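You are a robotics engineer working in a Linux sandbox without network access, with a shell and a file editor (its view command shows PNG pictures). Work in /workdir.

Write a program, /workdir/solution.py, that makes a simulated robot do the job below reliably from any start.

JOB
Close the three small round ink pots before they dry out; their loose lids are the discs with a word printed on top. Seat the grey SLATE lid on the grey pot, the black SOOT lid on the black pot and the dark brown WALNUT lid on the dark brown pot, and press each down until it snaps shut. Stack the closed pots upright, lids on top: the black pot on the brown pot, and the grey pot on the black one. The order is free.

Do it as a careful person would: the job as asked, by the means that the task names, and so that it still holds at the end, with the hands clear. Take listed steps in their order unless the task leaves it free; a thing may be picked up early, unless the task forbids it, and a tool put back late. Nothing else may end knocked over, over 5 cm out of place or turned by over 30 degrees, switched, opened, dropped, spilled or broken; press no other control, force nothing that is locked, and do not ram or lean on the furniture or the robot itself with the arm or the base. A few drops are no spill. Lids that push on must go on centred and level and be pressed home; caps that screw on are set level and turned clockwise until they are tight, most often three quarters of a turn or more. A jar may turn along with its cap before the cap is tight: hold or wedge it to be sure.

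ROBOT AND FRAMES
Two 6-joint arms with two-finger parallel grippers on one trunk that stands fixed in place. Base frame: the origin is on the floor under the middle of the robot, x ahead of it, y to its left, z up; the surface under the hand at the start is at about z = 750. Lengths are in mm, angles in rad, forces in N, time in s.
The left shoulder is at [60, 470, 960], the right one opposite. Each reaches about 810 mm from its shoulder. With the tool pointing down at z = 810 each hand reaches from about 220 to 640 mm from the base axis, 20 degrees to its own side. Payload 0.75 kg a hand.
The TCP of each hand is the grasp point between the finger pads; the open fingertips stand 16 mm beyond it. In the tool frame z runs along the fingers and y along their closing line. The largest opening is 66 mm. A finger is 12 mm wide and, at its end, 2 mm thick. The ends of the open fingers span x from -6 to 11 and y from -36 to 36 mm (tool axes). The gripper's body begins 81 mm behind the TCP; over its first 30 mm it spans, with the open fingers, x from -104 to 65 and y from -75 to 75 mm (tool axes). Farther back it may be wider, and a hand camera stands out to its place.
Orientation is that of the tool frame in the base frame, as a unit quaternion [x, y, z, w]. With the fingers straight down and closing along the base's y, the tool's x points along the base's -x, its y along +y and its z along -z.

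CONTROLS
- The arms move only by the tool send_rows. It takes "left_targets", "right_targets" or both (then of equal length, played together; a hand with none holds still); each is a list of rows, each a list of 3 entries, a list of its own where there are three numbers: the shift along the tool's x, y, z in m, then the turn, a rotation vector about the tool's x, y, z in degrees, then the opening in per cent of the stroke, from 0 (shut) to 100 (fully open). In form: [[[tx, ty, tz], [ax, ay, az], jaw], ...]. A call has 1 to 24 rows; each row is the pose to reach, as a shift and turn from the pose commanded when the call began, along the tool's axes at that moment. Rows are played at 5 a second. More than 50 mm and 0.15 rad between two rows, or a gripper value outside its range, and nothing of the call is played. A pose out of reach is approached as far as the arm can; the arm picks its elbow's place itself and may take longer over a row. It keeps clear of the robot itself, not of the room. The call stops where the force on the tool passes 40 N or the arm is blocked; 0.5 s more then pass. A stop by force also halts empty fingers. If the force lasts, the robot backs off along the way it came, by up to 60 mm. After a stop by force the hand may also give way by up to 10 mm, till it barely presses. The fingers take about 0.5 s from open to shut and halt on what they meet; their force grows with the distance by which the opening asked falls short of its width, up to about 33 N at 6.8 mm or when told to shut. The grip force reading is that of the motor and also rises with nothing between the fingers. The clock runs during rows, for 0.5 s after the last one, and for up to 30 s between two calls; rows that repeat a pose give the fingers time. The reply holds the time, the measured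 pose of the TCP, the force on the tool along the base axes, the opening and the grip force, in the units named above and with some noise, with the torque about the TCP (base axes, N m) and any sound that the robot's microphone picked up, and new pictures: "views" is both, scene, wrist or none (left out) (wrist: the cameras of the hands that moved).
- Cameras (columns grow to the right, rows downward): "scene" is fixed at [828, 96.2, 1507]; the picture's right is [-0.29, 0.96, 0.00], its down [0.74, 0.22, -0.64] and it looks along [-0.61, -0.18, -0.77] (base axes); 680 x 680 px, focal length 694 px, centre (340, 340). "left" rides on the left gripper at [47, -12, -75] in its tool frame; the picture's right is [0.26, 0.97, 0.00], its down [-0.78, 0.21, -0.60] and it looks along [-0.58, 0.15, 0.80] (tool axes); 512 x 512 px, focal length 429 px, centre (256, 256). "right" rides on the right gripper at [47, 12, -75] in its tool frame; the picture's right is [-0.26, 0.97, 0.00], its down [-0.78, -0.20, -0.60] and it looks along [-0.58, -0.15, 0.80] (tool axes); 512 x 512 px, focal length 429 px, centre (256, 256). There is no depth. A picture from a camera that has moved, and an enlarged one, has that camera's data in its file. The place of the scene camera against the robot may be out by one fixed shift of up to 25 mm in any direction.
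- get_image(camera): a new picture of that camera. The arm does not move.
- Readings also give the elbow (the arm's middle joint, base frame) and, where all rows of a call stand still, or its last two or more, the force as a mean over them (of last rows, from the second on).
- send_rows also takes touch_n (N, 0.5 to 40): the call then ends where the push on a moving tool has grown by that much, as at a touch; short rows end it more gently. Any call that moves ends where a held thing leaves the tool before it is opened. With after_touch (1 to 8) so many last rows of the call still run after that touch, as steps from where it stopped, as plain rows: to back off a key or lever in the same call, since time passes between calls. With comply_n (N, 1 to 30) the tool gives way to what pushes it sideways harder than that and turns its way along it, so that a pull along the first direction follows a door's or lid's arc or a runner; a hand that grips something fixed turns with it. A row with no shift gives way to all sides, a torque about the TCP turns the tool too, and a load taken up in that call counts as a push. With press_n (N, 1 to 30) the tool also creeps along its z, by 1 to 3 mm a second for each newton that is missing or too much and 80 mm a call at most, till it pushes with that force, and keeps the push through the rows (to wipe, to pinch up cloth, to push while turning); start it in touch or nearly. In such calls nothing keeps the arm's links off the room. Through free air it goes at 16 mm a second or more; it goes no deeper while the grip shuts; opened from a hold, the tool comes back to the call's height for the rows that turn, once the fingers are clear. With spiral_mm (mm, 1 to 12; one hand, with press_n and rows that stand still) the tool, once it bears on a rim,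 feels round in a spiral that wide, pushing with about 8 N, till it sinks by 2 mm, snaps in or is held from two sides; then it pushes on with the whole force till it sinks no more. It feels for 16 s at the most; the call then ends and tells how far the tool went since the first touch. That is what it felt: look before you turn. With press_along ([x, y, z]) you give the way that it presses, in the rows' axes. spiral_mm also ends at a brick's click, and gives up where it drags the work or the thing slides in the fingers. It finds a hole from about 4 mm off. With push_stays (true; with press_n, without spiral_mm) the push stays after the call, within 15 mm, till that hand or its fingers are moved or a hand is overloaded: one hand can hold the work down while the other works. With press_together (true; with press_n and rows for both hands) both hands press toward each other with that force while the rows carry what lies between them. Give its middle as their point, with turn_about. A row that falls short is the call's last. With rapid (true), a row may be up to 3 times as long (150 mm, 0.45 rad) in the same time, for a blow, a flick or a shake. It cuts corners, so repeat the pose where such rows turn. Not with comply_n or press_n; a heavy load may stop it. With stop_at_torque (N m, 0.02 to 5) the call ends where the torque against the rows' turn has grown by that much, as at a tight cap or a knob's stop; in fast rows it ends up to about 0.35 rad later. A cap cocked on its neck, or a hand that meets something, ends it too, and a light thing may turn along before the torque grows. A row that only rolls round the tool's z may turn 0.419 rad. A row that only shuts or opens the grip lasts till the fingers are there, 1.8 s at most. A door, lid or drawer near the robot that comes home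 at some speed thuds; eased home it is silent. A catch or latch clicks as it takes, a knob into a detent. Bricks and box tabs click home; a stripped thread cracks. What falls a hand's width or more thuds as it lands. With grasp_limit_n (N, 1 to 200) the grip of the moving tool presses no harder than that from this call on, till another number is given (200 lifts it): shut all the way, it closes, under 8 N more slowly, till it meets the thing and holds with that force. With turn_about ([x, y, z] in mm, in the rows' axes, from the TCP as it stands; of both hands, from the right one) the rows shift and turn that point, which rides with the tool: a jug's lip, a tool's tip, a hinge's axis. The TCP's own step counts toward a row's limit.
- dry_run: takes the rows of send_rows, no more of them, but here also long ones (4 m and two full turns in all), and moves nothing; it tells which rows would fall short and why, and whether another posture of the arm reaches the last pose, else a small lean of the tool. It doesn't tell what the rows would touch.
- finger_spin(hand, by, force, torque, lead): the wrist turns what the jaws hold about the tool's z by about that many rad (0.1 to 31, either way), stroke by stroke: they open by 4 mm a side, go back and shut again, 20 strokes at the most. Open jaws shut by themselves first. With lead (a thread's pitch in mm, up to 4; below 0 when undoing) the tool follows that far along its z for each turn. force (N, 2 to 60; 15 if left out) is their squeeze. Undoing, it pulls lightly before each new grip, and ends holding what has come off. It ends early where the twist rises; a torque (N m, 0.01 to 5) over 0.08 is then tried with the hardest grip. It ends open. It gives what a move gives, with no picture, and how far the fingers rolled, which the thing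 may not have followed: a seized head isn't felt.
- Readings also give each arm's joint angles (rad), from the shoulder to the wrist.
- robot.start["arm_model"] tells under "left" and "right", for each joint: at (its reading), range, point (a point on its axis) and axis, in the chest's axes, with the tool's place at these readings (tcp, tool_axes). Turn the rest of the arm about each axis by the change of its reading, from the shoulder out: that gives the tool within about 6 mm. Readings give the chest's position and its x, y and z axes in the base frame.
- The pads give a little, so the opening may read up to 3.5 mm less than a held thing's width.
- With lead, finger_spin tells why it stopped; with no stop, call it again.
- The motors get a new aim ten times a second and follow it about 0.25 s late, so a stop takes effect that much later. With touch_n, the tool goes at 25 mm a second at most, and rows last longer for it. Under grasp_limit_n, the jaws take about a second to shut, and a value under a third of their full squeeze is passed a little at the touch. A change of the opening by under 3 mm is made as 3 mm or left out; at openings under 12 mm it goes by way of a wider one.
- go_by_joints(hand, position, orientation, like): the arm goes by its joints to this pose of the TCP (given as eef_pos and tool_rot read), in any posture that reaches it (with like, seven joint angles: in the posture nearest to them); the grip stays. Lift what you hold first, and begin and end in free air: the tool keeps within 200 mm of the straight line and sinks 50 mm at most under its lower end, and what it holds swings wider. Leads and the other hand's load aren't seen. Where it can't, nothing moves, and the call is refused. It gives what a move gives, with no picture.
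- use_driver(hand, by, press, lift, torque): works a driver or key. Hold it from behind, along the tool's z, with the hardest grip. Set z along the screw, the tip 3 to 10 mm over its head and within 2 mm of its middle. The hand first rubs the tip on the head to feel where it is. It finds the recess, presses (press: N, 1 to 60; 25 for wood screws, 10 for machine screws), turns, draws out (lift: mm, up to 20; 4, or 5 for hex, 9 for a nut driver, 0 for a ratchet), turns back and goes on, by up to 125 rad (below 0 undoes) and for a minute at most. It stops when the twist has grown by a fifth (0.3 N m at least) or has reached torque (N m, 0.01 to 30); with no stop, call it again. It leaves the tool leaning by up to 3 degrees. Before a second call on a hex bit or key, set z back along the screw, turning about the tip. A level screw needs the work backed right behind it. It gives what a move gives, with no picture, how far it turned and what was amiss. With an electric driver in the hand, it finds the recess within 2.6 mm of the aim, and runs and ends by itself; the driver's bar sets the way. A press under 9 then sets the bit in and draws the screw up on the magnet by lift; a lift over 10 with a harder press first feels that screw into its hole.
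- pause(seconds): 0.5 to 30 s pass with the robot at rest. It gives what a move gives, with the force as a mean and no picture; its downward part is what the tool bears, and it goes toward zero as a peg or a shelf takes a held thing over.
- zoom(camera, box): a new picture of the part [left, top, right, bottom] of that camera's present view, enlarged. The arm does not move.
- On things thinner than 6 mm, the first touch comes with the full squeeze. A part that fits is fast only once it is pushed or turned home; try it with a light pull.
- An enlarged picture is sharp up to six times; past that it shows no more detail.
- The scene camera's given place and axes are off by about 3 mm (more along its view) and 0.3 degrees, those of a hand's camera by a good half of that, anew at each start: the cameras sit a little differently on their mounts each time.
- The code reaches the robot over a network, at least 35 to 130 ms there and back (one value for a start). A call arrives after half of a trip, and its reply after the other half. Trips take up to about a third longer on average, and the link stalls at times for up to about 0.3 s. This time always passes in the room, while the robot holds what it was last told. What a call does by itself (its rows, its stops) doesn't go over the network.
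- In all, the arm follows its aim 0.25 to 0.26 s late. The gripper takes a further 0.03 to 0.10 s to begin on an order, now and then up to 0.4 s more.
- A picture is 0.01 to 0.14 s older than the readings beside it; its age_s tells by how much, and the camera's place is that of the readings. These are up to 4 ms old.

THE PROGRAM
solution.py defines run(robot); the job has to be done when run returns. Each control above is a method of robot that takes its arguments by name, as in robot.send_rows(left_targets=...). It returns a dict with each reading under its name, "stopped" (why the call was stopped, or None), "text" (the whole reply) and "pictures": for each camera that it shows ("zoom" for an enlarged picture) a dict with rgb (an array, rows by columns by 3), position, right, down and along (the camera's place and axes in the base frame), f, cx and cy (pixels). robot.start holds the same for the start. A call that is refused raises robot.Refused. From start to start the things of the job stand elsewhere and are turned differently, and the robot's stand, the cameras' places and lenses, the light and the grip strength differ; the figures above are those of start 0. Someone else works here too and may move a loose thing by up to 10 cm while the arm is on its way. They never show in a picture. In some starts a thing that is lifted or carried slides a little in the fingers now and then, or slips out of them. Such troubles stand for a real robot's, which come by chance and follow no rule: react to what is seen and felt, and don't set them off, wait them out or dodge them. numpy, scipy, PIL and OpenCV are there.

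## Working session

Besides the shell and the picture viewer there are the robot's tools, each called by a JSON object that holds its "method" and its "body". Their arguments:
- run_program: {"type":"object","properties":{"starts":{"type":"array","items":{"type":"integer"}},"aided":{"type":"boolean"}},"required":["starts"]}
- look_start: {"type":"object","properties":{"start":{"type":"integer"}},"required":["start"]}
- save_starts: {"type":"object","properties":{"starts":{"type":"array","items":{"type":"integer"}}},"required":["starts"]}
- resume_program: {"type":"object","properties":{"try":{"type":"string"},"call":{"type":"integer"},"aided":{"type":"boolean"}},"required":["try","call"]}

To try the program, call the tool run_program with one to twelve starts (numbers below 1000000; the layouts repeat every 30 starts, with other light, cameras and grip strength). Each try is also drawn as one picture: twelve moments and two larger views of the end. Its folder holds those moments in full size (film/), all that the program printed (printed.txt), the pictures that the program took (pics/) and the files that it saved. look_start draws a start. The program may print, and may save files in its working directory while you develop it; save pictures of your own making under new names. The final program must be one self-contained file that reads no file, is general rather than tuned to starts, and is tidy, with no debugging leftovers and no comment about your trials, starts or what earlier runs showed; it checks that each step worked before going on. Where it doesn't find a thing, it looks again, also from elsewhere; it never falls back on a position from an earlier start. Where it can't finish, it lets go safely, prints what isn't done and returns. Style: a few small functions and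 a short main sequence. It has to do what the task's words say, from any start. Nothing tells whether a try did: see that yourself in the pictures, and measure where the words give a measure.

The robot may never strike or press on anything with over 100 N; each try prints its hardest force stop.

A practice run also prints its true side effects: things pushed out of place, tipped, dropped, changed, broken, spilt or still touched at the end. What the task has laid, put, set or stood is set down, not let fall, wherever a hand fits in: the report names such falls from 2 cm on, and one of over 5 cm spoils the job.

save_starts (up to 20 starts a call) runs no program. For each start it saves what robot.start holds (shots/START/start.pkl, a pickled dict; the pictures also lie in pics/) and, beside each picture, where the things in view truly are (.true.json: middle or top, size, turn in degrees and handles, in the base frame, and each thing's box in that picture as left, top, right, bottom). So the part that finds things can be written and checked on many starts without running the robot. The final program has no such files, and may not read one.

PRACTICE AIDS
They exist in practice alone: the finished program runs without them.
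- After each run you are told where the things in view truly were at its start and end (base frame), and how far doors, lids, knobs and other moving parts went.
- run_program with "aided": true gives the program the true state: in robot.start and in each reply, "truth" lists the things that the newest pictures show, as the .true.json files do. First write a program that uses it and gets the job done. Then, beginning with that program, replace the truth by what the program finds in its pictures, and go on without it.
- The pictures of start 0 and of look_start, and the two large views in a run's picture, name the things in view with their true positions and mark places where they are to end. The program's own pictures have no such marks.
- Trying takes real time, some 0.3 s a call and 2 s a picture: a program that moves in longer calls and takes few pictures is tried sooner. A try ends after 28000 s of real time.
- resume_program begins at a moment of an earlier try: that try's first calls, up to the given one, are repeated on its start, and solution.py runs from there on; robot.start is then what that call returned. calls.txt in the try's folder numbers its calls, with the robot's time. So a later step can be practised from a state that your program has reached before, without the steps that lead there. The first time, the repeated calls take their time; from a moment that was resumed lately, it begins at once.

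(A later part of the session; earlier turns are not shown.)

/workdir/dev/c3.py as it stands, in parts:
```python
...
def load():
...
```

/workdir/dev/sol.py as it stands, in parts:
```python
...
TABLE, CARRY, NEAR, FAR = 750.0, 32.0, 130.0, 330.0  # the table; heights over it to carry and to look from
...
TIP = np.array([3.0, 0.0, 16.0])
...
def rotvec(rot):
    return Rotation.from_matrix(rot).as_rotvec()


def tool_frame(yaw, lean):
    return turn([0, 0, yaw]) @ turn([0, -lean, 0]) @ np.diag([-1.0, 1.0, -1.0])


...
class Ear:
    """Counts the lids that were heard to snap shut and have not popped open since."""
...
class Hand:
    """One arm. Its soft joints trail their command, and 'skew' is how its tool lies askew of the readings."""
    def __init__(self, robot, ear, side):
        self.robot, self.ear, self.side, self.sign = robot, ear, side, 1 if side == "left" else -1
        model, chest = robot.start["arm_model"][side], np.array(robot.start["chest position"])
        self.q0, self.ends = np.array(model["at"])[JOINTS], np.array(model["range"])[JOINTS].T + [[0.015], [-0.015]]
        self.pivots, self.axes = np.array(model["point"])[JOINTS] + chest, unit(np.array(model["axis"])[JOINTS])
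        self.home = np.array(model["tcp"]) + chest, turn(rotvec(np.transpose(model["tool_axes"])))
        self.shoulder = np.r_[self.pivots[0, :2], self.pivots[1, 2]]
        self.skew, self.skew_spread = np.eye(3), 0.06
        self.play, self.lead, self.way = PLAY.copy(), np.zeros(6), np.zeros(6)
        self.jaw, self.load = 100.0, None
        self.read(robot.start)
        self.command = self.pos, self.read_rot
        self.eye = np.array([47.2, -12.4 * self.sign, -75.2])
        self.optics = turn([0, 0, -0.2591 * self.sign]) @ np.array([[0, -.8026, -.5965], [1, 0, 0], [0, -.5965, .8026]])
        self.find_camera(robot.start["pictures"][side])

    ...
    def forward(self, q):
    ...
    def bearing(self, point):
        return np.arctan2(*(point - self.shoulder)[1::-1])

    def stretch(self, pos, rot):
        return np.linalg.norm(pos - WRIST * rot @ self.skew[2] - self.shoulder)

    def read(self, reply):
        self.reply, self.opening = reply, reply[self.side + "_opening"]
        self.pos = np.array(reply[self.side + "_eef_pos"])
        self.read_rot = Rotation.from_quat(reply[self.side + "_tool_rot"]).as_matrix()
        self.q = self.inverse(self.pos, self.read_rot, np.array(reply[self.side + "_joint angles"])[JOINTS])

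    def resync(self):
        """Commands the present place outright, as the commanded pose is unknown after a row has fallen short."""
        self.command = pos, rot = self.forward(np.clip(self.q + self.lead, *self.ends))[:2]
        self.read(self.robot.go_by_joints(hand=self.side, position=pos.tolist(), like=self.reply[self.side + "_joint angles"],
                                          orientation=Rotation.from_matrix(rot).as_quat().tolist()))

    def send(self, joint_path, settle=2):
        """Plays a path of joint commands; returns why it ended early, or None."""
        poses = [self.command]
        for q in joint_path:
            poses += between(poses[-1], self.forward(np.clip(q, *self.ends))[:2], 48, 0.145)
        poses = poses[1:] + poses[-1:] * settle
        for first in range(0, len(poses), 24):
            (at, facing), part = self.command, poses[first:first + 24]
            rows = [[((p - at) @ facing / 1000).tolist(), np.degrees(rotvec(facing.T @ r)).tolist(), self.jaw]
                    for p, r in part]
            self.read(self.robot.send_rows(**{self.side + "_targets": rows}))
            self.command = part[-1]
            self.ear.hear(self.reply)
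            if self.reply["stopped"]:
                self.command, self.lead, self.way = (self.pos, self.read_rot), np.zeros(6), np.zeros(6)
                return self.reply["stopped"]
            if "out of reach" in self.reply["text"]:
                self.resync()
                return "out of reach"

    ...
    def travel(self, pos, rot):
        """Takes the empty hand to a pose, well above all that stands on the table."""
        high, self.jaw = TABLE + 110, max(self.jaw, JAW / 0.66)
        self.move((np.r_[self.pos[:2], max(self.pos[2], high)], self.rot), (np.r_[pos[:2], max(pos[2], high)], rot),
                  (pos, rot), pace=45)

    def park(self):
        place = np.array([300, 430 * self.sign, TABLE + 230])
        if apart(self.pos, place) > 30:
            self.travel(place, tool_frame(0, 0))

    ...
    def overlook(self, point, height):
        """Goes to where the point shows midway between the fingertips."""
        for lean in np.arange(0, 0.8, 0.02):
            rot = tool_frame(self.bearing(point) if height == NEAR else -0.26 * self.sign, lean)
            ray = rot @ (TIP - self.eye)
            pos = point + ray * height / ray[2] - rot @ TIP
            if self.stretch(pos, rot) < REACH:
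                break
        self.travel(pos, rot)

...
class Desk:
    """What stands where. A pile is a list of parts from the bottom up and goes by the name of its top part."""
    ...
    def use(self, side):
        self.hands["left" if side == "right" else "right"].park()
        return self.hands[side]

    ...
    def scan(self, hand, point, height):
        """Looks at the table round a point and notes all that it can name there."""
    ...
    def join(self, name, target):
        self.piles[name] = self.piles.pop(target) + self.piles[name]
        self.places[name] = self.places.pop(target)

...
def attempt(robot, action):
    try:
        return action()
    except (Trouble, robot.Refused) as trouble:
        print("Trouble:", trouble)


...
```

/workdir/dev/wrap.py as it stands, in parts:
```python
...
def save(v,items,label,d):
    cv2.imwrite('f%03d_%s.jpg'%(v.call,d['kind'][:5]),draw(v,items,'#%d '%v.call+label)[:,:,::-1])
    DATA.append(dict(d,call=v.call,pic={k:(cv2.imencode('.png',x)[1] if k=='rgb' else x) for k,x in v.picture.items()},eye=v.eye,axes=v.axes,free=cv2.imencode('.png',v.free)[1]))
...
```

```bash
cd /workdir && cp dev/sol.py solution.py && cmp solution.py dev/sol_v45.py && d=$(ls -d runs/054_* | head -1) && cat $d/printed.txt && sed -n 1,130p $d/log.txt | cut -c1-260
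```

```text
Trouble: it is not where it was
The pots are closed and stacked.
   0.0 #0 cwd /workdir/runs/054_start333 0
   0.0 #0 FREE_HANDS
   0.0 #0 =====TRANSFER walnut lid walnut pot
   0.0 #0 FIND walnut lid walnut pot
   2.6 #1   move right [ 300. -430.  980.] err [-0.5 -0.6  0.6] q5 1.29 F [13.  3.  1.] open 66.10
   2.6 #1 SCAN left [450. 140. 750.] 330.00
   4.8 #2   move left [ 283.6  135.9 1096. ] err [-2.5  0.3  3. ] q5 1.73 F [ 10. -16.   8.] open 66.10
   4.8 #4    id [357.  14. 760.] ['soot pot'] [358.6  13.9 745.8] [-3.4 -1.6] merit 0.48 ([337.0, 14.0], [750.0, 768.0], 0)
   4.8 #5    id [381.   90.5 760. ] ['walnut lid'] [381.9  89.9 751.8] [-2.9 -1.5] merit 1.44 ([360.0, 90.0], [750.0, 757.0], 0)
  11.7 #6   move left [300. 430. 980.] err [-0.2  0.1 -2. ] q5 1.25 F [12. -4.  4.] open 66.10
  11.7 #6 SCAN right [ 450. -140.  750.] 330.00
  14.7 #7   move right [ 285.4 -133.4 1096. ] err [-0.7  0.2 -3.1] q5 1.74 F [-10. -15. -11.] open 66.10
  14.7 #9    id [ 412.5 -330.5  760. ] none
  14.7 #10    id [351.  -69.5 760. ] ['soot lid'] [353.6 -69.2 743.7] [1.9 1.1] merit 1.49 ([360.0, -50.0], [750.0, 757.0], 0)
  14.7 #11    id [328.5  -6.5 760. ] ['soot pot'] [329.5  -5.2 739.9] [1.8 1.8] merit 0.50 ([337.0, 14.0], [750.0, 768.0], 0)
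  14.7 #12    id [348.   65.5 760. ] ['walnut lid'] [350.4  70.5 738.5] [2. 3.] merit 1.51 ([360.0, 90.0], [750.0, 757.0], 0)
  14.7 #13    id [433.5 -68.  760. ] ['walnut pot'] [436.8 -67.1 740.2] [2.5 2. ] merit 0.50 ([443.0, -49.0], [750.0, 766.0], 0)
  14.7 #14    id [ 355.5 -209.   760. ] ['slate lid'] [ 356.  -210.2  749.2] [2.3 1.7] merit 1.41 ([360.0, -190.0], [750.0, 757.0], 0)
  14.7 #15    id [ 733.3 -265.   760. ] none
  14.7 #16    id [ 633.  -270.5  760. ] none
  14.7 #16  posture left cost 1.65 skew [ 2.3  2.6 -0. ] lean 20.63 swing [20.  0.] rho [493. 654.]
  14.7 #16  posture right cost 1.14 skew [-1.3 -2.4  0. ] lean 18.33 swing [0. 0.] rho [629. 568.]
  14.7 #16 INSPECT right walnut lid
  14.7 #16 SCAN right [362.8  81.7 754.8] 130.00
  29.6 #17   move right [311.2  28.9 896.2] err [ 3.4 -1.   3.3] q5 1.45 F [-12. -24.  -3.] open 66.10
  29.6 #19    id [360.7  79.5 760. ] ['walnut lid'] [361.1  84.4 749. ] [1.7 0.2] merit 1.47 ([360.0, 90.0], [750.0, 757.0], 0)
  29.6 #20    id [341.8   8.2 760. ] ['soot pot'] [339.9   7.4 747.5] [ 1.5 -0.6] merit 0.48 ([337.0, 14.0], [750.0, 768.0], 0)
  29.6 #20 INSPECT right walnut pot
  29.6 #20 SCAN right [449.1 -55.9 763.6] 130.00
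  34.8 #21   move right [393.9 -86.7 896. ] err [-0.4 -0.  -1. ] q5 1.40 F [16. 19. -1.] open 66.10
  34.8 #23    id [450.8 -55.  760. ] ['walnut pot'] [447.1 -54.1 750. ] [ 0.5 -0.3] merit 0.50 ([443.0, -49.0], [750.0, 766.0], 0)
  34.8 #24    id [363.6 -57.4 760. ] ['soot lid'] [363.9 -56.6 749.8] [ 0.  -0.2] merit 1.55 ([360.0, -50.0], [750.0, 757.0], 0)
  34.8 #24  posture right cost 1.44 skew [ 0.6 -3.1 -0. ] lean 20.63 swing [0. 0.] rho [632. 568.]
  34.8 #24 HOVER right walnut pot
  40.4 #25   move right [449.8 -52.6 805.5] err [-1.1 -1.4  1. ] q5 0.77 F [4. 4. 6.] open 66.10
  40.4 #26    fit sight h16 [447.7 -55.5 747.1] d [ 1.4  0.6 -3. ] tilt [-0.4  0.2] score 0.53
  40.4 #26    fit sight h16 [447.7 -55.5 747.1] d [-0.1 -0.9 -3. ] tilt [-0.4  0.2] score 0.53
  40.4 #26 PICK right walnut lid
  40.4 #26 HOVER right walnut lid
  43.7 #27   move right [366.4  85.9 799. ] err [ 1.6 -1.3  1.2] q5 1.00 F [2. 3. 5.] open 55.90
  43.7 #28    fit sight h7 [366.   82.5 747.7] d [ 0.7  0.1 -2.4] tilt [0.2 0.8] score 0.73
  45.4 #29   lower right [366.1  83.1 780.5] err [ 0.9 -1.1 -0.4] rot [ 0.  -0.5  0.2] F [3. 6. 4.]
  45.4 #30    fit sight h7 [366.   82.8 747.6] d [-0.1 -0.3 -0.1] tilt [-0.3 -0.3] score 0.70
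  47.0 #31   lower right [365.3  81.8 774.4] err [ 0.8 -0.2 -1.2] rot [-0.   0.  -0.2] F [5. 9. 3.]
  47.0 #32    fit sight h7 [365.8  82.9 747.6] d [ 0.   0.2 -0.1] tilt [-0.1 -0.1] score 0.68
  48.6 #33   lower right [364.9  81.2 769.4] err [0.5 0.3 1.7] rot [-0.1  0.1 -0.3] F [4. 7. 5.]
  48.6 #34    fit sight h7 [365.7  82.5 747.6] d [-0.1 -0.3  0.1] tilt [-0.  0.] score 0.69
  50.4 #35   lower right [364.8  80.9 766.4] err [-0.1 -0.2 -0.3] rot [-0.1  0.1  0. ] F [4. 8. 6.]
  50.4 #36    fit sight h7 [366.1  82.8 747.5] d [ 0.4  0.2 -0.1] tilt [-0.1 -0.2] score 0.66
  52.5 #37   grip 0 42.90 33.20
  54.3 #38   move right [366.1  80.8 800.2] err [-0.8 -0.5 -2.9] q5 0.97 F [-2. -2. -9.] open 42.90
  54.3 #39    fit check_load h7 [366.4  82.2 779.5] d [-0.  -0.2  0.8] tilt [ 0.4 -0. ] score 0.84
  54.3 #39    load [ 4.1 -0.1 17.5] [-20.   -0.4] open 42.90
  54.3 #39 PUT_ON right walnut lid walnut pot
  54.3 #39 SIGHT_UNDER right walnut lid walnut pot
  54.3 #39 CARRY right walnut lid [449.1 -53.5 780.7]
  56.2 #40   move right [385.8  46.4 799.8] err [1.  0.  0.7] q5 0.88 F [15. 24. -6.] open 42.90 ([383.0, 55.0], [785.0, 793.0], 0) ([443.0, -49.0], [750.0, 766.0], 0)
  57.8 #41   move right [406.3  12.6 799.8] err [ 0.  -0.5  0.5] q5 0.83 F [15. 21. -6.] open 42.90 ([403.0, 21.0], [785.0, 793.0], 0) ([443.0, -49.0], [750.0, 766.0], 0)
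  59.4 #42   move right [426.8 -21.2 799.8] err [-0.2  0.6  0.5] q5 0.78 F [16. 19. -6.] open 42.90 ([424.0, -12.0], [785.0, 793.0], 1) ([443.0, -49.0], [750.0, 766.0], 0)
  61.4 #43   move right [447.4 -55.  798.5] err [ 0.6 -0.3  0.7] q5 0.73 F [14. 17. -5.] open 42.90 ([446.0, -47.0], [784.0, 792.0], 1) ([443.0, -49.0], [750.0, 766.0], 0)
  61.4 #44    fit check_load h7 [449.7 -53.7 781.4] d [-0. -0.  0.] tilt [-0.1 -0.4] score 0.79
  61.4 #44    load [ 4.1 -0.1 17.4] [-20.   -0.4] open 42.90
  61.4 #44    fit sight_under h16 [447.2 -55.5 746.6] d [-0.1 -0.1 -0.5] tilt [0.  0.1] score 0.64
  63.5 #45   lower right [446.6 -55.8 792. ] err [ 0.3 -0.5  1.1] rot [ 0.1 -0.2 -0.2] F [4. 4. 5.] ([445.0, -48.0], [778.0, 785.0], 1) ([443.0, -49.0], [750.0, 766.0], 0)
  63.5 #46    fit check_load h7 [448.6 -54.8 775.4] d [-0. -0.  0.] tilt [-0.2 -0.1] score 0.78
  63.5 #46    load [ 4.1 -0.1 17.4] [-20.   -0.4] open 42.90
  65.1 #47   lower right [446.1 -56.5 787. ] err [-0.6 -0.8 -1.7] rot [-0.3  0.2  0.2] F [-3. -4.  3.] ([443.0, -49.0], [770.0, 778.0], 0) ([443.0, -49.0], [750.0, 766.0], 0)
  65.1 #48    fit check_load h7 [447.1 -55.8 767.5] d [ 0.  0. -0.] tilt [0.2 0.3] score 0.75
  65.1 #48    load [ 4.1 -0.1 17.5] [-20.   -0.4] open 42.90
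  67.0 #49   lower right [445.7 -56.9 784. ] err [-0.2  0.7  0.9] rot [ 0.  -0.1  0.1] F [3. 5. 5.] ([443.0, -48.0], [770.0, 777.0], 0) ([443.0, -49.0], [750.0, 766.0], 0)
  67.0 #50    fit check_load h7 [447.2 -54.7 767.1] d [-0. -0.  0.] tilt [-0.1  0. ] score 0.73
  67.0 #50    load [ 4.1 -0.1 17.4] [-20.   -0.4] open 42.90
  68.7 #51   lower right [445.6 -57.  782. ] err [-0.3  0.4  0.4] rot [-0.1  0.1  0.1] F [2. 2. 5.] ([443.0, -49.0], [767.0, 775.0], 0) ([443.0, -49.0], [750.0, 766.0], 0)
  68.7 #52    fit check_load h7 [446.9 -55.1 764.7] d [-0. -0.  0.] tilt [0.1 0.1] score 0.76
  68.7 #52    load [ 4.1 -0.1 17.4] [-20.1  -0.4] open 42.90
  70.5 #53   lower right [445.6 -57.  776.9] err [-0.5  0.5  0.4] rot [-0.  -0.   0.2] F [2. 2. 4.] ([443.0, -48.0], [762.0, 770.0], 0) ([443.0, -48.0], [750.0, 766.0], 0)
  70.5 #54    fit check_load h7 [446.8 -55.  759.5] d [ 0.  0. -0.] tilt [-0.1  0. ] score 0.71
  70.5 #54    load [ 4.1 -0.1 17.4] [-20.   -0.4] open 42.90
  74.3 #55 TEXT ['heard: snap'] None
  74.3 #55   press [446.5 -55.8 758.2] F [-4. -3.  6.] ([442.0, -49.0], [761.0, 768.0], 0) ([442.0, -49.0], [750.0, 766.0], 0)
  76.7 #56   grip 56.00 55.90 0.10
  78.3 #57   move right [444.7 -56.9 811. ] err [-0.2 -0.1  0.9] q5 0.75 F [-3. -2. -8.] open 55.90 ([442.0, -49.0], [761.0, 768.0], 0) ([442.0, -49.0], [750.0, 766.0], 0)
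  78.3 #58    fit sight h18 [446.2 -55.8 747.6] d [-1.1 -0.4  1. ] tilt [0.3 0.5] score 0.61
  78.3 #58 FREE_HANDS
  78.3 #58 =====TRANSFER soot lid soot pot
  78.3 #58 FIND soot lid soot pot
  78.3 #58  posture left cost 0.27 skew [ 2.3  2.6 -0. ] lean 6.88 swing [-10.   0.] rho [609. 543.]
  78.3 #58  posture right cost 0.00 skew [ 0.  -3.5  0.2] lean -0.00 swing [0. 0.] rho [513. 555.]
  78.3 #58 INSPECT right soot lid
  78.3 #58 SCAN right [364.6 -57.2 756.5] 130.00
  81.6 #59   move right [313.4 -94.2 896. ] err [ 0.5 -1.5 -1.4] q5 1.27 F [ 8. 12. -4.] open 55.90
  81.6 #61    id [363.1 -58.3 760. ] ['soot lid'] [364.9 -55.1 751. ] [ 0.4 -0.3] merit 1.52 ([360.0, -50.0], [750.0, 757.0], 0)
  81.6 #62    id [453.7 -49.  760. ] ['walnut pot', 'walnut lid'] [447.4 -52.6 751.9] [ 0.4 -0.5] merit 1.42 ([442.0, -49.0], [761.0, 768.0], 0)
  81.6 #62 INSPECT right soot pot
  81.6 #62 SCAN right [344.1   6.9 766.3] 130.00
  88.7 #63   move right [296.8 -35.  896. ] err [-2.  -1.  -2.8] q5 1.36 F [ -7. -13.  -1.] open 55.90
  88.7 #65    id [346.8   9.2 760. ] ['soot pot'] [343.8   8.  750.1] [-0.4 -0.6] merit 0.53 ([337.0, 14.0], [750.0, 768.0], 0)
  88.7 #66    id [366.6 -56.1 760. ] ['soot lid'] [367.4 -56.7 751.5] [ 0.2 -0.4] merit 1.52 ([360.0, -50.0], [750.0, 757.0], 0)
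  88.7 #66  posture right cost 0.00 skew [ 0.8 -2.9  0.2] lean -0.00 swing [0. 0.] rho [514. 555.]
  88.7 #66 HOVER right soot pot
  95.1 #67 MOVED soot ink pot [337.0, 14.0, 759.0] [423.0, 6.0, 759.0]
  95.1 #67   move right [347.8  13.9 805.6] err [ 0.3 -0.5 -1.2] q5 1.38 F [-2. -3.  4.] open 55.90
  95.1 #68    fit sight h18 [359.9  -8.9 733.1] d [  5.8   0.8 -16.5] tilt [0.2 0.2] score 0.08
  95.1 #68    fit sight h18 [341.4   5.4 760.2] d [-2.2 -1.4 10.5] tilt [0.  0.3] score 0.09
  95.1 #68 TROUBLE in sight : it is not where it was
  95.1 #68 FREE_HANDS
  95.1 #68 =====TRANSFER soot lid soot pot
  95.1 #68 FIND soot lid soot pot
  95.1 #68  posture left cost 0.28 skew [ 2.3  2.6 -0. ] lean 9.17 swing [0. 0.] rho [611. 543.]
  95.1 #68  posture right cost 0.00 skew [ 0.8 -2.9  0.2] lean -0.00 swing [0. 0.] rho [514. 555.]
  95.1 #68 INSPECT right soot lid
  95.1 #68 SCAN right [367.2 -57.9 758.5] 130.00
  98.4 #69   move right [315.8 -94.7 896. ] err [-2.   1.2 -0.5] q5 1.25 F [12. 18. -0.] open 55.90
  98.4 #71    id [366.5 -58.4 760. ] ['soot lid'] [365.6 -57.2 750.6] [0.1 0.3] merit 1.52 ([360.0, -50.0], [750.0, 757.0], 0)
  98.4 #72    id [444.    2.7 760. ] ['soot pot'] [440.9  -0.1 749.3] [-0.5 -0. ] merit 0.55 ([435.0, 4.0], [750.0, 768.0], 0)
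  98.4 #72 INSPECT right soot pot
  98.4 #72 SCAN right [440.4   0.2 767.1] 130.00
 105.6 #73   move right [387.6 -34.5 896. ] err [-0.   0.3  2.1] q5 1.52 F [-17. -22.  -4.] open 55.90
 105.6 #75    id [443.6   2.4 760. ] ['soot pot'] [440.3  -1.8 749.4] [ 0.2 -0.1] merit 0.48 ([435.0, 4.0], [750.0, 768.0], 0)
 105.6 #76    id [452.4 -55.  760. ] ['walnut pot', 'walnut lid'] [447.6 -55.9 751.3] [ 0.6 -0.1] merit 1.39 ([442.0, -49.0], [761.0, 768.0], 0)
 105.6 #76  posture right cost 0.52 skew [ 0.9 -3.   0.2] lean 11.46 swing [ 0. 10.] rho [513. 604.]
 105.6 #76 HOVER right soot pot
 113.0 #77   move right [444.1   1.5 806.9] err [-0.3 -1.  -0.1] q5 1.22 F [6. 6. 5.] open 55.90
 113.0 #78    fit sight h18 [439.3  -1.7 747.9] d [ 1.   0.4 -1.7] tilt [-0.  -0.1] score 0.46
 113.0 #78    fit sight h18 [439.3  -1.7 747.9] d [-2.   0.4 -1.7] tilt [-0.  -0.1] score 0.46
 113.0 #78 PICK right soot lid
 113.0 #78 HOVER right soot lid
 116.4 #79   move right [370.  -50.3 798.7] err [-0.9 -0.4 -0.8] q5 0.86 F [3. 3. 6.] open 55.90
 116.4 #80    fit sight h7 [364.9 -58.  748.9] d [-0.2 -1.1 -1.6] tilt [-0.   0.7] score 0.69
 118.3 #81   lower right [367.  -54.5 781.1] err [ 0.7 -0.2 -0.3] rot [-0.1  0.1 -0.4] F [4. 3. 4.]
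```

```bash
cd /workdir && sed -n 14,50p runs/053_start333/calls.txt | tr '\n' ';'; echo; ls runs/053_start333/pics | grep png | head -60 | tr '\n' ' '; python -c "
from PIL import Image, ImageDraw
import glob,json
fs=sorted(glob.glob('runs/053_start333/pics/*.png'))
fs=[f for f in fs if 45<=int(f.split('/')[-1][:3])<=80][:20]
w=320; S=Image.new('RGB',(w*5,w*4))
for i,f in enumerate(fs):
    im=Image.open(f).convert('RGB').resize((w,w)); ImageDraw.Draw(im).text((4,4),f.split('/')[-1],fill=(255,255,0))
    S.paste(im,((i%5)*w,(i//5)*w))
    j=json.load(open(f[:-3]+'json')); print(f[-14:],j.get('position'))
S.save('dev/ev333.png')
"
```

```text
14 31.0 s zoom;15 34.4 s zoom;16 38.5 s zoom;17 45.1 s send_rows;18 45.2 s get_image;19 45.4 s zoom;20 47.4 s zoom;21 51.6 s send_rows;22 51.7 s get_image;23 51.9 s zoom;24 54.8 s zoom;25 59.5 s send_rows;26 59.6 s zoom;27 64.2 s send_rows;28 67.2 s send_rows;29 67.3 s get_image;30 67.5 s zoom;31 71.6 s send_rows;32 71.7 s get_image;33 71.9 s zoom;34 73.7 s zoom;35 75.5 s zoom;36 82.2 s send_rows;37 83.0 s go_by_joints;38 84.4 s send_rows;39 89.0 s send_rows;40 92.6 s send_rows;41 92.7 s get_image;42 93.0 s zoom;43 95.2 s zoom;44 101.0 s send_rows;45 101.0 s get_image;46 101.3 s zoom;47 107.6 s send_rows;48 107.7 s zoom;49 111.1 s send_rows;50 111.2 s zoom;
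000_left.png 000_right.png 000_scene.png 003_left.png 004_zoom.png 006_zoom.png 010_right.png 011_zoom.png 012_zoom.png 014_zoom.png 015_zoom.png 016_zoom.png 018_zoom.png 019_zoom.png 021_zoom.png 024_right.png 025_zoom.png 026_zoom.png 029_right.png 030_zoom.png 031_zoom.png 034_zoom.png 038_left.png 039_zoom.png 041_left.png 042_zoom.png 043_zoom.png 045_zoom.png 054_right.png 055_zoom.png 056_zoom.png 060_right.png 061_zoom.png 064_zoom.png 066_zoom.png 068_zoom.png 071_zoom.png 073_zoom.png 076_zoom.png 086_zoom.png 088_zoom.png 091_zoom.png 093_zoom.png 095_zoom.png 097_zoom.png 102_zoom.png 104_right.png 105_zoom.png 106_zoom.png 109_right.png 110_zoom.png 111_zoom.png 114_zoom.png 116_zoom.png 118_zoom.png 120_zoom.png 122_zoom.png 125_zoom.png 127_zoom.png 130_zoom.png s/045_zoom.png [342.9, 31.9, 969.8]
/054_right.png [277.2, -7.1, 970.9]
s/055_zoom.png [277.2, -7.0, 971.0]
s/056_zoom.png [277.2, -6.8, 971.1]
/060_right.png [396.5, -166.4, 972.5]
s/061_zoom.png [396.5, -166.4, 972.5]
s/064_zoom.png [449.7, -151.0, 869.3]
s/066_zoom.png [326.0, 33.2, 858.5]
s/068_zoom.png [324.4, 30.5, 839.2]
s/071_zoom.png [322.1, 29.4, 831.8]
s/073_zoom.png [321.7, 26.9, 824.0]
s/076_zoom.png [320.8, 25.0, 853.1]
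```

View /workdir/dev/ev333.png

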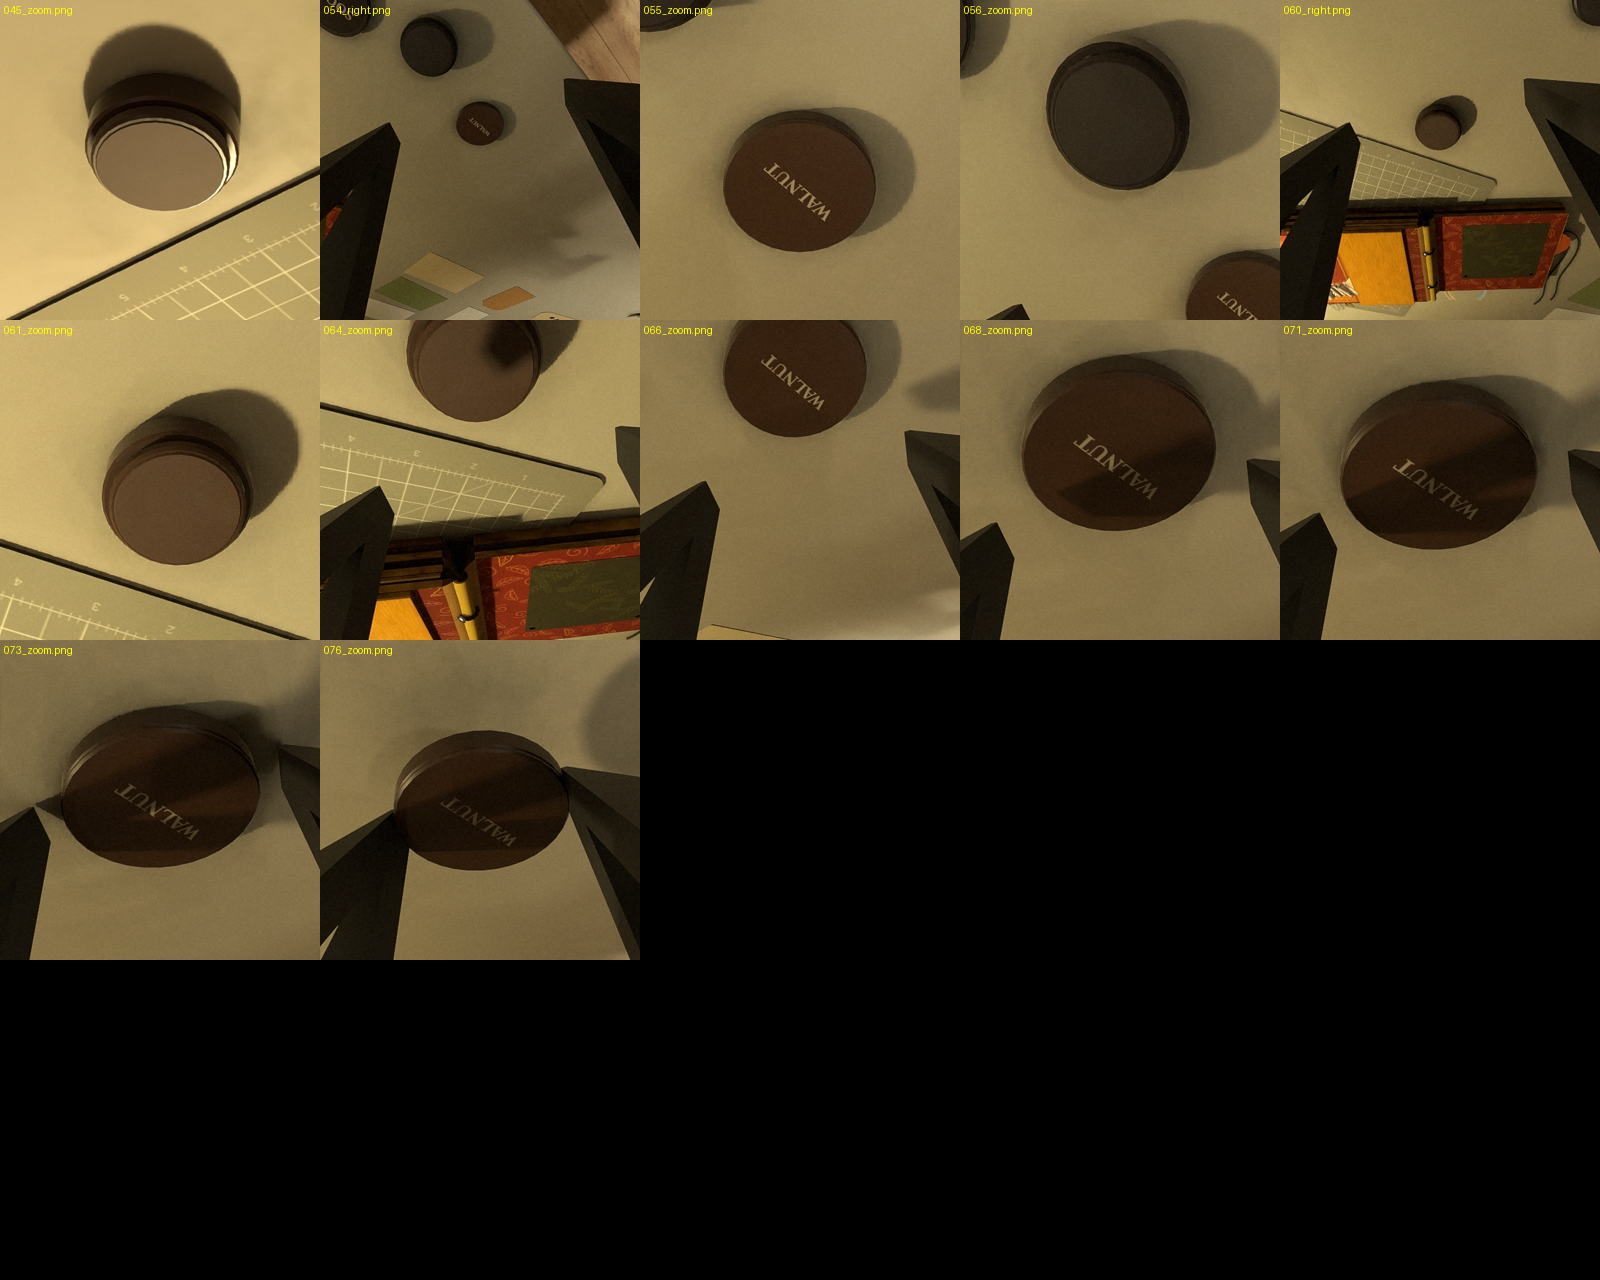

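```bash
cd /workdir && cat > solution.py <<'E'
def run(robot):
    print(robot.start["text"])
    if robot.start["clock"] < 82.5:
        print([robot.start["arm_model"]["left"][k] for k in ("range",)])
E
```

```text
(no output)
```

{"method": "resume_program", "body": {"try": "053_start333", "call": 36}}

```text
start 333: the program ran to its end; ended at 82 s after 0 calls; force stops 0; side effects: none; picture: runs/055_start333/film.png
truly, at the start (base frame, mm): walnut ink pot middle [443.0, -49.0, 758.0], turned 147.0 degrees; soot ink pot middle [337.0, 14.0, 759.0], turned -66.0 degrees; slate ink pot middle [475.0, -289.0, 757.0], turned 122.0 degrees; walnut ink pot lid middle [360.0, 90.0, 753.0], turned -90.0 degrees; soot ink pot lid middle [360.0, -50.0, 753.0], turned -90.0 degrees; washi tape roll middle [410.0, -310.0, 757.0], turned -90.0 degrees; slate ink pot lid middle [360.0, -190.0, 753.0], turned -90.0 degrees; album tie middle [659.0, -257.0, 753.0]; album tie middle [678.0, -280.0, 753.0]; grid craft mat middle [709.0, -279.0, 751.0], turned -90.0 degrees; striped album page middle [710.0, -133.0, 782.0], turned to -0.0 degrees (shut 0.0, open 180.0); olive album page middle [707.0, -133.0, 773.0], turned to -0.0 degrees (shut 0.0, open 180.0); lace tag middle [717.0, -122.0, 785.0], turned -44.0 degrees; floral pull-out card middle [754.0, -211.0, 785.0], turned -66.0 degrees; brown album page middle [708.0, -133.0, 764.0], turned to -0.0 degrees (shut 0.0, open 180.0); paper bag album middle [706.0, -130.0, 767.0], turned -66.0 degrees
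truly, at the end (base frame, mm): walnut ink pot middle [502.0, -118.0, 758.0], turned 155.0 degrees; soot ink pot middle [337.0, 14.0, 759.0], turned -66.0 degrees; slate ink pot middle [475.0, -289.0, 757.0], turned 122.0 degrees; walnut ink pot lid middle [360.0, 90.0, 753.0], turned -90.0 degrees; soot ink pot lid middle [360.0, -50.0, 753.0], turned -90.0 degrees; washi tape roll middle [410.0, -310.0, 757.0], turned -90.0 degrees; slate ink pot lid middle [360.0, -190.0, 753.0], turned -90.0 degrees; rubber stamp middle [575.0, -575.0, 764.0], turned -84.0 degrees; rubber stamp middle [635.0, -572.0, 764.0], turned -95.0 degrees
truly, parts that move: striped album page turns from 0 (shut) to 180 (open) degrees: -0 at the start, -0 to -0 on the way, -0 at the end; olive album page turns from 0 (shut) to 180 (open) degrees: -0 at the start, -0 to -0 on the way, -0 at the end; brown album page turns from 0 (shut) to 180 (open) degrees: -0 at the start, -0 to -0 on the way, -0 at the end; red album page turns from 0 (shut) to 180 (open) degrees: 180.5 at the start, 180.5 to 180.5 on the way, 180.5 at the end; album cover turns from 0 (shut) to 180 (open) degrees: 180.5 at the start, 180.5 to 180.5 on the way, 180.5 at the end
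clock: 82.2
left_eef_pos: [-80.7, 36.9, 995.8]
left_tool_rot: [0.283, 0.928, -0.009, 0.243]
left_ft_force: [9.6, 16.7, -3.9]
left_moment: [-0.08, 0.18, -0.13]
left_opening: 66.1
left_finger_force: 0.1
left_joint angles: [2.089, 0.38, 0.0, 1.34, -0.482, 1.527, 1.545]
left_elbow: [-23.0, 325.1, 1215.9]
left hand out of reach, approached as far as the arm can: row 13 (row 13: the arm would meet the robot's body; short by 4.0 mm and 0.0 rad)
right_eef_pos: [297.1, -430.3, 981.6]
right_tool_rot: [0.002, 0.999, 0.007, -0.036]
right_ft_force: [3.2, 1.7, -1.3]
right_moment: [-0.02, -0.14, -0.04]
right_opening: 66.1
right_finger_force: 0.1
right_joint angles: [0.145, -0.307, 0.0, 2.159, 0.024, 1.36, 0.141]
right_elbow: [26.1, -474.9, 1263.9]
left joints allow a turn about the tool's z of: [0.0, -1.396]
chest position: [-0.1, 0.1, 960.0]
chest axes: [[1.0, 0.0, 0.0], [0.0, 1.0, 0.0], [0.0, 0.0, 1.0]]
[[[-3.05433, 3.05433], [-1.81514, 1.22173], [0.0, 0.0], [0.03491, 3.10669], [-3.05433, 3.05433], [-1.8326, 2.19911], [-3.05433, 3.05433]]]
```

{"method": "resume_program", "body": {"try": "053_start333", "call": 38}}

```text
start 333: the program ran to its end; ended at 84 s after 0 calls; force stops 0; side effects: none; picture: runs/056_start333/film.png
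truly, at the start (base frame, mm): walnut ink pot middle [443.0, -49.0, 758.0], turned 147.0 degrees; soot ink pot middle [337.0, 14.0, 759.0], turned -66.0 degrees; slate ink pot middle [475.0, -289.0, 757.0], turned 122.0 degrees; walnut ink pot lid middle [360.0, 90.0, 753.0], turned -90.0 degrees; soot ink pot lid middle [360.0, -50.0, 753.0], turned -90.0 degrees; washi tape roll middle [410.0, -310.0, 757.0], turned -90.0 degrees; slate ink pot lid middle [360.0, -190.0, 753.0], turned -90.0 degrees; album tie middle [659.0, -257.0, 753.0]; album tie middle [678.0, -280.0, 753.0]; grid craft mat middle [709.0, -279.0, 751.0], turned -90.0 degrees; striped album page middle [710.0, -133.0, 782.0], turned to -0.0 degrees (shut 0.0, open 180.0); olive album page middle [707.0, -133.0, 773.0], turned to -0.0 degrees (shut 0.0, open 180.0); lace tag middle [717.0, -122.0, 785.0], turned -44.0 degrees; floral pull-out card middle [754.0, -211.0, 785.0], turned -66.0 degrees; brown album page middle [708.0, -133.0, 764.0], turned to -0.0 degrees (shut 0.0, open 180.0); paper bag album middle [706.0, -130.0, 767.0], turned -66.0 degrees
truly, at the end (base frame, mm): walnut ink pot middle [502.0, -118.0, 758.0], turned 155.0 degrees; soot ink pot middle [337.0, 14.0, 759.0], turned -66.0 degrees; slate ink pot middle [475.0, -289.0, 757.0], turned 122.0 degrees; walnut ink pot lid middle [360.0, 90.0, 753.0], turned -90.0 degrees; soot ink pot lid middle [360.0, -50.0, 753.0], turned -90.0 degrees; washi tape roll middle [410.0, -310.0, 757.0], turned -90.0 degrees; slate ink pot lid middle [360.0, -190.0, 753.0], turned -90.0 degrees; rubber stamp middle [575.0, -575.0, 764.0], turned -84.0 degrees; rubber stamp middle [635.0, -572.0, 764.0], turned -95.0 degrees
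truly, parts that move: striped album page turns from 0 (shut) to 180 (open) degrees: -0 at the start, -0 to -0 on the way, -0 at the end; olive album page turns from 0 (shut) to 180 (open) degrees: -0 at the start, -0 to -0 on the way, -0 at the end; brown album page turns from 0 (shut) to 180 (open) degrees: -0 at the start, -0 to -0 on the way, -0 at the end
clock: 84.4
left_eef_pos: [-82.3, 36.0, 986.5]
left_tool_rot: [0.283, 0.927, 0.001, 0.245]
left_ft_force: [6.4, 10.2, -0.5]
left_moment: [-0.28, 0.06, -0.17]
left_opening: 66.1
left_finger_force: 0.1
left_joint angles: [2.091, 0.403, 0.0, 1.335, -0.48, 1.529, 1.548]
left_elbow: [-26.0, 320.1, 1211.9]
left hand out of reach, approached as far as the arm can: row 1 (row 1: the arm would meet the robot's body; short by 6.0 mm and 0.017 rad)
right_eef_pos: [297.1, -430.4, 981.6]
right_tool_rot: [0.002, 0.999, 0.007, -0.036]
right_ft_force: [3.0, 1.7, -1.2]
right_moment: [-0.02, -0.12, -0.04]
right_opening: 66.1
right_finger_force: 0.1
right_joint angles: [0.145, -0.309, 0.0, 2.159, 0.026, 1.36, 0.141]
right_elbow: [26.1, -474.9, 1263.9]
left joints allow a turn about the tool's z of: [0.0, -1.396]
chest position: [-0.1, 0.1, 960.0]
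chest axes: [[1.0, 0.0, 0.0], [0.0, 1.0, 0.0], [0.0, 0.0, 1.0]]
```

{"method": "resume_program", "body": {"try": "053_start333", "call": 39}}

```text
start 333: the program ran to its end; ended at 89 s after 0 calls; force stops 0; side effects: none; picture: runs/057_start333/film.png
truly, at the start (base frame, mm): walnut ink pot middle [443.0, -49.0, 758.0], turned 147.0 degrees; soot ink pot middle [337.0, 14.0, 759.0], turned -66.0 degrees; slate ink pot middle [475.0, -289.0, 757.0], turned 122.0 degrees; walnut ink pot lid middle [360.0, 90.0, 753.0], turned -90.0 degrees; soot ink pot lid middle [360.0, -50.0, 753.0], turned -90.0 degrees; washi tape roll middle [410.0, -310.0, 757.0], turned -90.0 degrees; slate ink pot lid middle [360.0, -190.0, 753.0], turned -90.0 degrees; album tie middle [659.0, -257.0, 753.0]; album tie middle [678.0, -280.0, 753.0]; grid craft mat middle [709.0, -279.0, 751.0], turned -90.0 degrees; striped album page middle [710.0, -133.0, 782.0], turned to -0.0 degrees (shut 0.0, open 180.0); olive album page middle [707.0, -133.0, 773.0], turned to -0.0 degrees (shut 0.0, open 180.0); lace tag middle [717.0, -122.0, 785.0], turned -44.0 degrees; floral pull-out card middle [754.0, -211.0, 785.0], turned -66.0 degrees; brown album page middle [708.0, -133.0, 764.0], turned to -0.0 degrees (shut 0.0, open 180.0); paper bag album middle [706.0, -130.0, 767.0], turned -66.0 degrees
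truly, at the end (base frame, mm): walnut ink pot middle [502.0, -118.0, 758.0], turned 155.0 degrees; soot ink pot middle [337.0, 14.0, 759.0], turned -66.0 degrees; slate ink pot middle [475.0, -289.0, 757.0], turned 122.0 degrees; walnut ink pot lid middle [360.0, 90.0, 753.0], turned -90.0 degrees; soot ink pot lid middle [360.0, -50.0, 753.0], turned -90.0 degrees; washi tape roll middle [410.0, -310.0, 757.0], turned -90.0 degrees; slate ink pot lid middle [360.0, -190.0, 753.0], turned -90.0 degrees; rubber stamp middle [575.0, -575.0, 764.0], turned -84.0 degrees; chipboard card middle [595.0, 245.0, 750.0], turned -87.0 degrees; rubber stamp middle [635.0, -572.0, 764.0], turned -95.0 degrees
truly, parts that move: striped album page turns from 0 (shut) to 180 (open) degrees: -0 at the start, -0 to -0 on the way, -0 at the end; olive album page turns from 0 (shut) to 180 (open) degrees: -0 at the start, -0 to -0 on the way, -0 at the end; brown album page turns from 0 (shut) to 180 (open) degrees: -0 at the start, -0 to -0 on the way, -0 at the end
clock: 88.9
left_eef_pos: [300.8, 428.5, 971.4]
left_tool_rot: [0.003, 1.0, 0.026, -0.017]
left_ft_force: [-10.5, 2.0, -4.7]
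left_mean force: [-9.84, 1.88, -6.0]
left_moment: [0.05, -0.33, 0.0]
left_opening: 66.1
left_finger_force: 0.1
left_joint angles: [0.208, -0.3, 0.0, 2.189, -0.045, 1.299, 0.215]
left_elbow: [29.1, 477.0, 1263.9]
right_eef_pos: [297.1, -430.4, 981.9]
right_tool_rot: [0.002, 0.999, 0.007, -0.036]
right_ft_force: [2.2, 0.9, -1.2]
right_mean force: [2.65, 0.96, -0.91]
right_moment: [-0.02, -0.1, -0.01]
right_opening: 66.1
right_finger_force: 0.0
right_joint angles: [0.145, -0.309, 0.0, 2.159, 0.026, 1.36, 0.141]
right_elbow: [26.1, -475.2, 1264.1]
left joints allow a turn about the tool's z of: [3.142, -2.793]
chest position: [-0.1, 0.1, 960.0]
chest axes: [[1.0, 0.0, 0.0], [0.0, 1.0, 0.0], [0.0, 0.0, 1.0]]
```

```bash
cd /workdir && cp dev/sol.py solution.py && cmp solution.py dev/sol_v45.py && echo restored; ls runs | tail -4
```

```text
restored
054_start333
055_start333
056_start333
057_start333
```

```bash
cd /workdir && cat > dev/ov.py <<'E'
import sys,pickle,glob,types,itertools,numpy as np
sys.path.insert(0,'dev')
import importlib
sol=importlib.import_module(sys.argv[1])
st=pickle.load(open(sorted(glob.glob('shots/*/start.pkl'))[0],'rb'))
robot=types.SimpleNamespace(start=st)
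np.set_printoptions(precision=0,suppress=True,linewidth=200)
for side in ('left','right'):
    h=sol.Hand(robot,sol.Ear(),side); got=[]
    h.travel=lambda p,r:got.append((p,r))
    def pose(x,y,H):
        h.overlook(np.array([x,y,750.]),H); p,r=got[-1]
        return p,np.degrees(np.arcsin(-r[2,0])),np.degrees(np.arctan2(-r[1,0],-r[0,0])),h.stretch(p,r)
    print(side,'lookouts')
    for s,x,y in sol.LOOKOUTS:
        if s==side:
            p,l,yaw,stt=pose(x,y,sol.FAR); print('  ',x,y,p,'lean %.0f yaw %.0f stretch %.0f'%(l,yaw,stt))
    if side=='left':
        for H in (sol.FAR,sol.NEAR):
            print('height',H,': hand x,y / lean for point (rows x, cols y)')
            ys=[-200,-150,-100,-50,0,50,150,300]
            print('     ',''.join('%16d'%y for y in ys))
            for x in (250,300,400,500,600):
                print('%5d'%x,''.join('%16s'%('%.0f,%.0f/%.0f'%(*pose(x,y,H)[0][:2],pose(x,y,H)[1])) for y in ys))
E
python dev/ov.py sol_v45
```

```text
left lookouts
   450 140 [ 286.  135. 1096.] lean -0 yaw -15 stretch 525
   540 20 [ 283.   34. 1096.] lean 11 yaw -15 stretch 571
   500 280 [ 336.  275. 1096.] lean -0 yaw -15 stretch 476
   340 200 [ 176.  195. 1096.] lean -0 yaw -15 stretch 449
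height 330.0 : hand x,y / lean for point (rows x, cols y)
                  -200            -150            -100             -50               0              50             150             300
  250      -695,-79/45     -695,-29/45      -695,21/45      -695,71/45          61,1/3        86,45/-0       86,145/-0       86,295/-0
  300      -645,-79/45     -645,-29/45      -645,21/45      -645,71/45         102,2/5       136,45/-0      136,145/-0      136,295/-0
  400      -545,-79/45     -545,-29/45      -545,21/45      -545,71/45         174,8/8       236,45/-0      236,145/-0      236,295/-0
  500      -445,-79/45     -445,-29/45      -445,21/45      146,-19/21       243,14/11        293,54/6      336,145/-0      336,295/-0
  600      -345,-79/45     -345,-29/45      -345,21/45      216,-14/23       298,22/16       343,64/11       411,151/3      436,295/-0
height 130.0 : hand x,y / lean for point (rows x, cols y)
                  -200            -150            -100             -50               0              50             150             300
  250      203,-110/11       210,-84/5      214,-49/-0        212,0/-0       210,49/-0       209,97/-0      204,192/-0      193,326/-0
  300      243,-105/14       252,-80/7      260,-52/-0       258,-3/-0       256,45/-0       254,93/-0      249,187/-0      240,320/-0
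  400       321,-96/18      329,-65/14       341,-39/7        350,-7/1       350,38/-0       348,85/-0      344,178/-0      338,310/-0
  500       392,-82/24      403,-54/19      414,-24/15         426,6/9        435,41/5       444,78/-0      441,170/-0      437,304/-0
  600       448,-60/31      467,-38/26       477,-7/23       491,23/18       500,58/15       512,92/10       533,168/2      537,300/-0
right lookouts
   450 -140 [ 289. -140. 1096.] lean -0 yaw 15 stretch 524
   520 -280 [ 359. -280. 1096.] lean -0 yaw 15 stretch 488
   400 0 [ 186.  -11. 1096.] lean 7 yaw 15 stretch 572
   340 -280 [ 179. -280. 1096.] lean -0 yaw 15 stretch 404
   560 -100 [ 364. -107. 1096.] lean 5 yaw 15 stretch 570
```

```bash
cd /workdir && python - <<'E'
s=open('dev/sol.py').read()
def rep(a,b):
    global s
    assert s.count(a)==1,a
    s=s.replace(a,b)
rep('''        for lean in np.arange(0, 0.8, 0.02):
            rot = tool_frame(self.bearing(point) if height == NEAR else -0.26 * self.sign, lean)
            ray = rot @ (TIP - self.eye)
''','''        leans = np.arange(0, 0.8, 0.02)
        square = [tool_frame(-0.26 * self.sign, lean) for lean in leans if height == FAR and lean < 0.25]
        for rot in square + [tool_frame(self.bearing(point), lean) for lean in leans]:
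            ray = rot @ (TIP - self.eye)
''')
rep('''        """Goes to where the point shows midway between the fingertips."""
''','''        """Goes to where the point shows between the fingertips; from afar, square to the table if the arm reaches."""
''')
rep('''        self.jaw, self.load = 100.0, None
''','''        self.jaw, self.load, self.adrift = 100.0, None, False
''')
rep('''        self.command = pos, rot = self.forward(np.clip(self.q + self.lead, *self.ends))[:2]
        self.read(self.robot.go_by_joints(hand=self.side, position=pos.tolist(), like=self.reply[self.side + "_joint angles"],
                                          orientation=Rotation.from_matrix(rot).as_quat().tolist()))
''','''        self.adrift = True
        self.command = pos, rot = self.forward(np.clip(self.q + self.lead, *self.ends))[:2]
        self.read(self.robot.go_by_joints(hand=self.side, position=pos.tolist(), like=self.reply[self.side + "_joint angles"],
                                          orientation=Rotation.from_matrix(rot).as_quat().tolist()))
        self.adrift = False
''')
rep('''            if "out of reach" in self.reply["text"]:
''','''            if self.adrift or "out of reach" in self.reply["text"]:
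''')
open('dev/sol.py','w').write(s)
E
python dev/ov.py sol
cat > solution.py <<'E'
import sys
sys.path.insert(0,'/workdir/dev')
import numpy as np, sol
np.set_printoptions(precision=1,suppress=True,linewidth=200)
def run(robot):
    d=sol.Desk(robot)
    for side,pts in (('left',[(443,-49),(400,-150),(520,-120),(300,-100),(580,-60)]),('right',[(443,49),(400,150),(520,120),(300,100),(580,60)])):
        for p in pts:
            def one():
                d.places.clear(); h=d.use(side); d.scan(h,np.array([*p,750.]),sol.FAR)
                print(side,p,'hand',h.pos,'q',h.q.round(2),{k:v[:2].round() .tolist() for k,v in d.places.items()})
            sol.attempt(robot,one)
    h=d.use('left')
    print('--- toward the body on purpose')
    sol.attempt(robot,lambda:h.overlook(np.array([443,-49,750.]),sol.NEAR))
    sol.attempt(robot,lambda:h.travel(np.array([-545,71,1096.]),sol.tool_frame(-0.26,0.78)))
    print('at',h.pos,'adrift',h.adrift)
    for _ in range(4):
        sol.attempt(robot,h.park); print('park',h.pos,'adrift',h.adrift,'play',(h.play*1e3).round())
    for goal in ([400,200,900.],[450,50,860.],[350,100,880.]):
        sol.attempt(robot,lambda:h.travel(np.array(goal),sol.tool_frame(h.bearing(np.array(goal)),0)))
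        print('err',h.pos-goal,np.degrees(sol.rotvec(h.rot@sol.tool_frame(h.bearing(np.array(goal)),0).T)))
    h.park()
E
```

```text
left lookouts
   450 140 [ 286.  135. 1096.] lean -0 yaw -15 stretch 525
   540 20 [ 283.   34. 1096.] lean 11 yaw -15 stretch 571
   500 280 [ 336.  275. 1096.] lean -0 yaw -15 stretch 476
   340 200 [ 176.  195. 1096.] lean -0 yaw -15 stretch 449
height 330.0 : hand x,y / lean for point (rows x, cols y)
                  -200            -150            -100             -50               0              50             150             300
  250        144,-10/7        150,11/3       156,34/-0       152,81/-0          61,1/3        86,45/-0       86,145/-0       86,295/-0
  300         178,-9/8        185,12/5       196,27/-0       192,73/-0         102,2/5       136,45/-0      136,145/-0      136,295/-0
  400         239,1/11        249,19/8        260,40/5       275,56/-0         174,8/8       236,45/-0      236,145/-0      236,295/-0
  500         297,8/15       304,33/13        318,51/9        332,72/6       243,14/11        293,54/6      336,145/-0      336,295/-0
  600        342,25/19       353,46/17       372,61/14       382,87/11       392,113/9       343,64/11       411,151/3      436,295/-0
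height 130.0 : hand x,y / lean for point (rows x, cols y)
                  -200            -150            -100             -50               0              50             150             300
  250      203,-110/11       210,-84/5      214,-49/-0        212,0/-0       210,49/-0       209,97/-0      204,192/-0      193,326/-0
  300      243,-105/14       252,-80/7      260,-52/-0       258,-3/-0       256,45/-0       254,93/-0      249,187/-0      240,320/-0
  400       321,-96/18      329,-65/14       341,-39/7        350,-7/1       350,38/-0       348,85/-0      344,178/-0      338,310/-0
  500       392,-82/24      403,-54/19      414,-24/15         426,6/9        435,41/5       444,78/-0      441,170/-0      437,304/-0
  600       448,-60/31      467,-38/26       477,-7/23       491,23/18       500,58/15       512,92/10       533,168/2      537,300/-0
right lookouts
   450 -140 [ 289. -140. 1096.] lean -0 yaw 15 stretch 524
   520 -280 [ 359. -280. 1096.] lean -0 yaw 15 stretch 488
   400 0 [ 186.  -11. 1096.] lean 7 yaw 15 stretch 572
   340 -280 [ 179. -280. 1096.] lean -0 yaw 15 stretch 404
   560 -100 [ 364. -107. 1096.] lean 5 yaw 15 stretch 570
```

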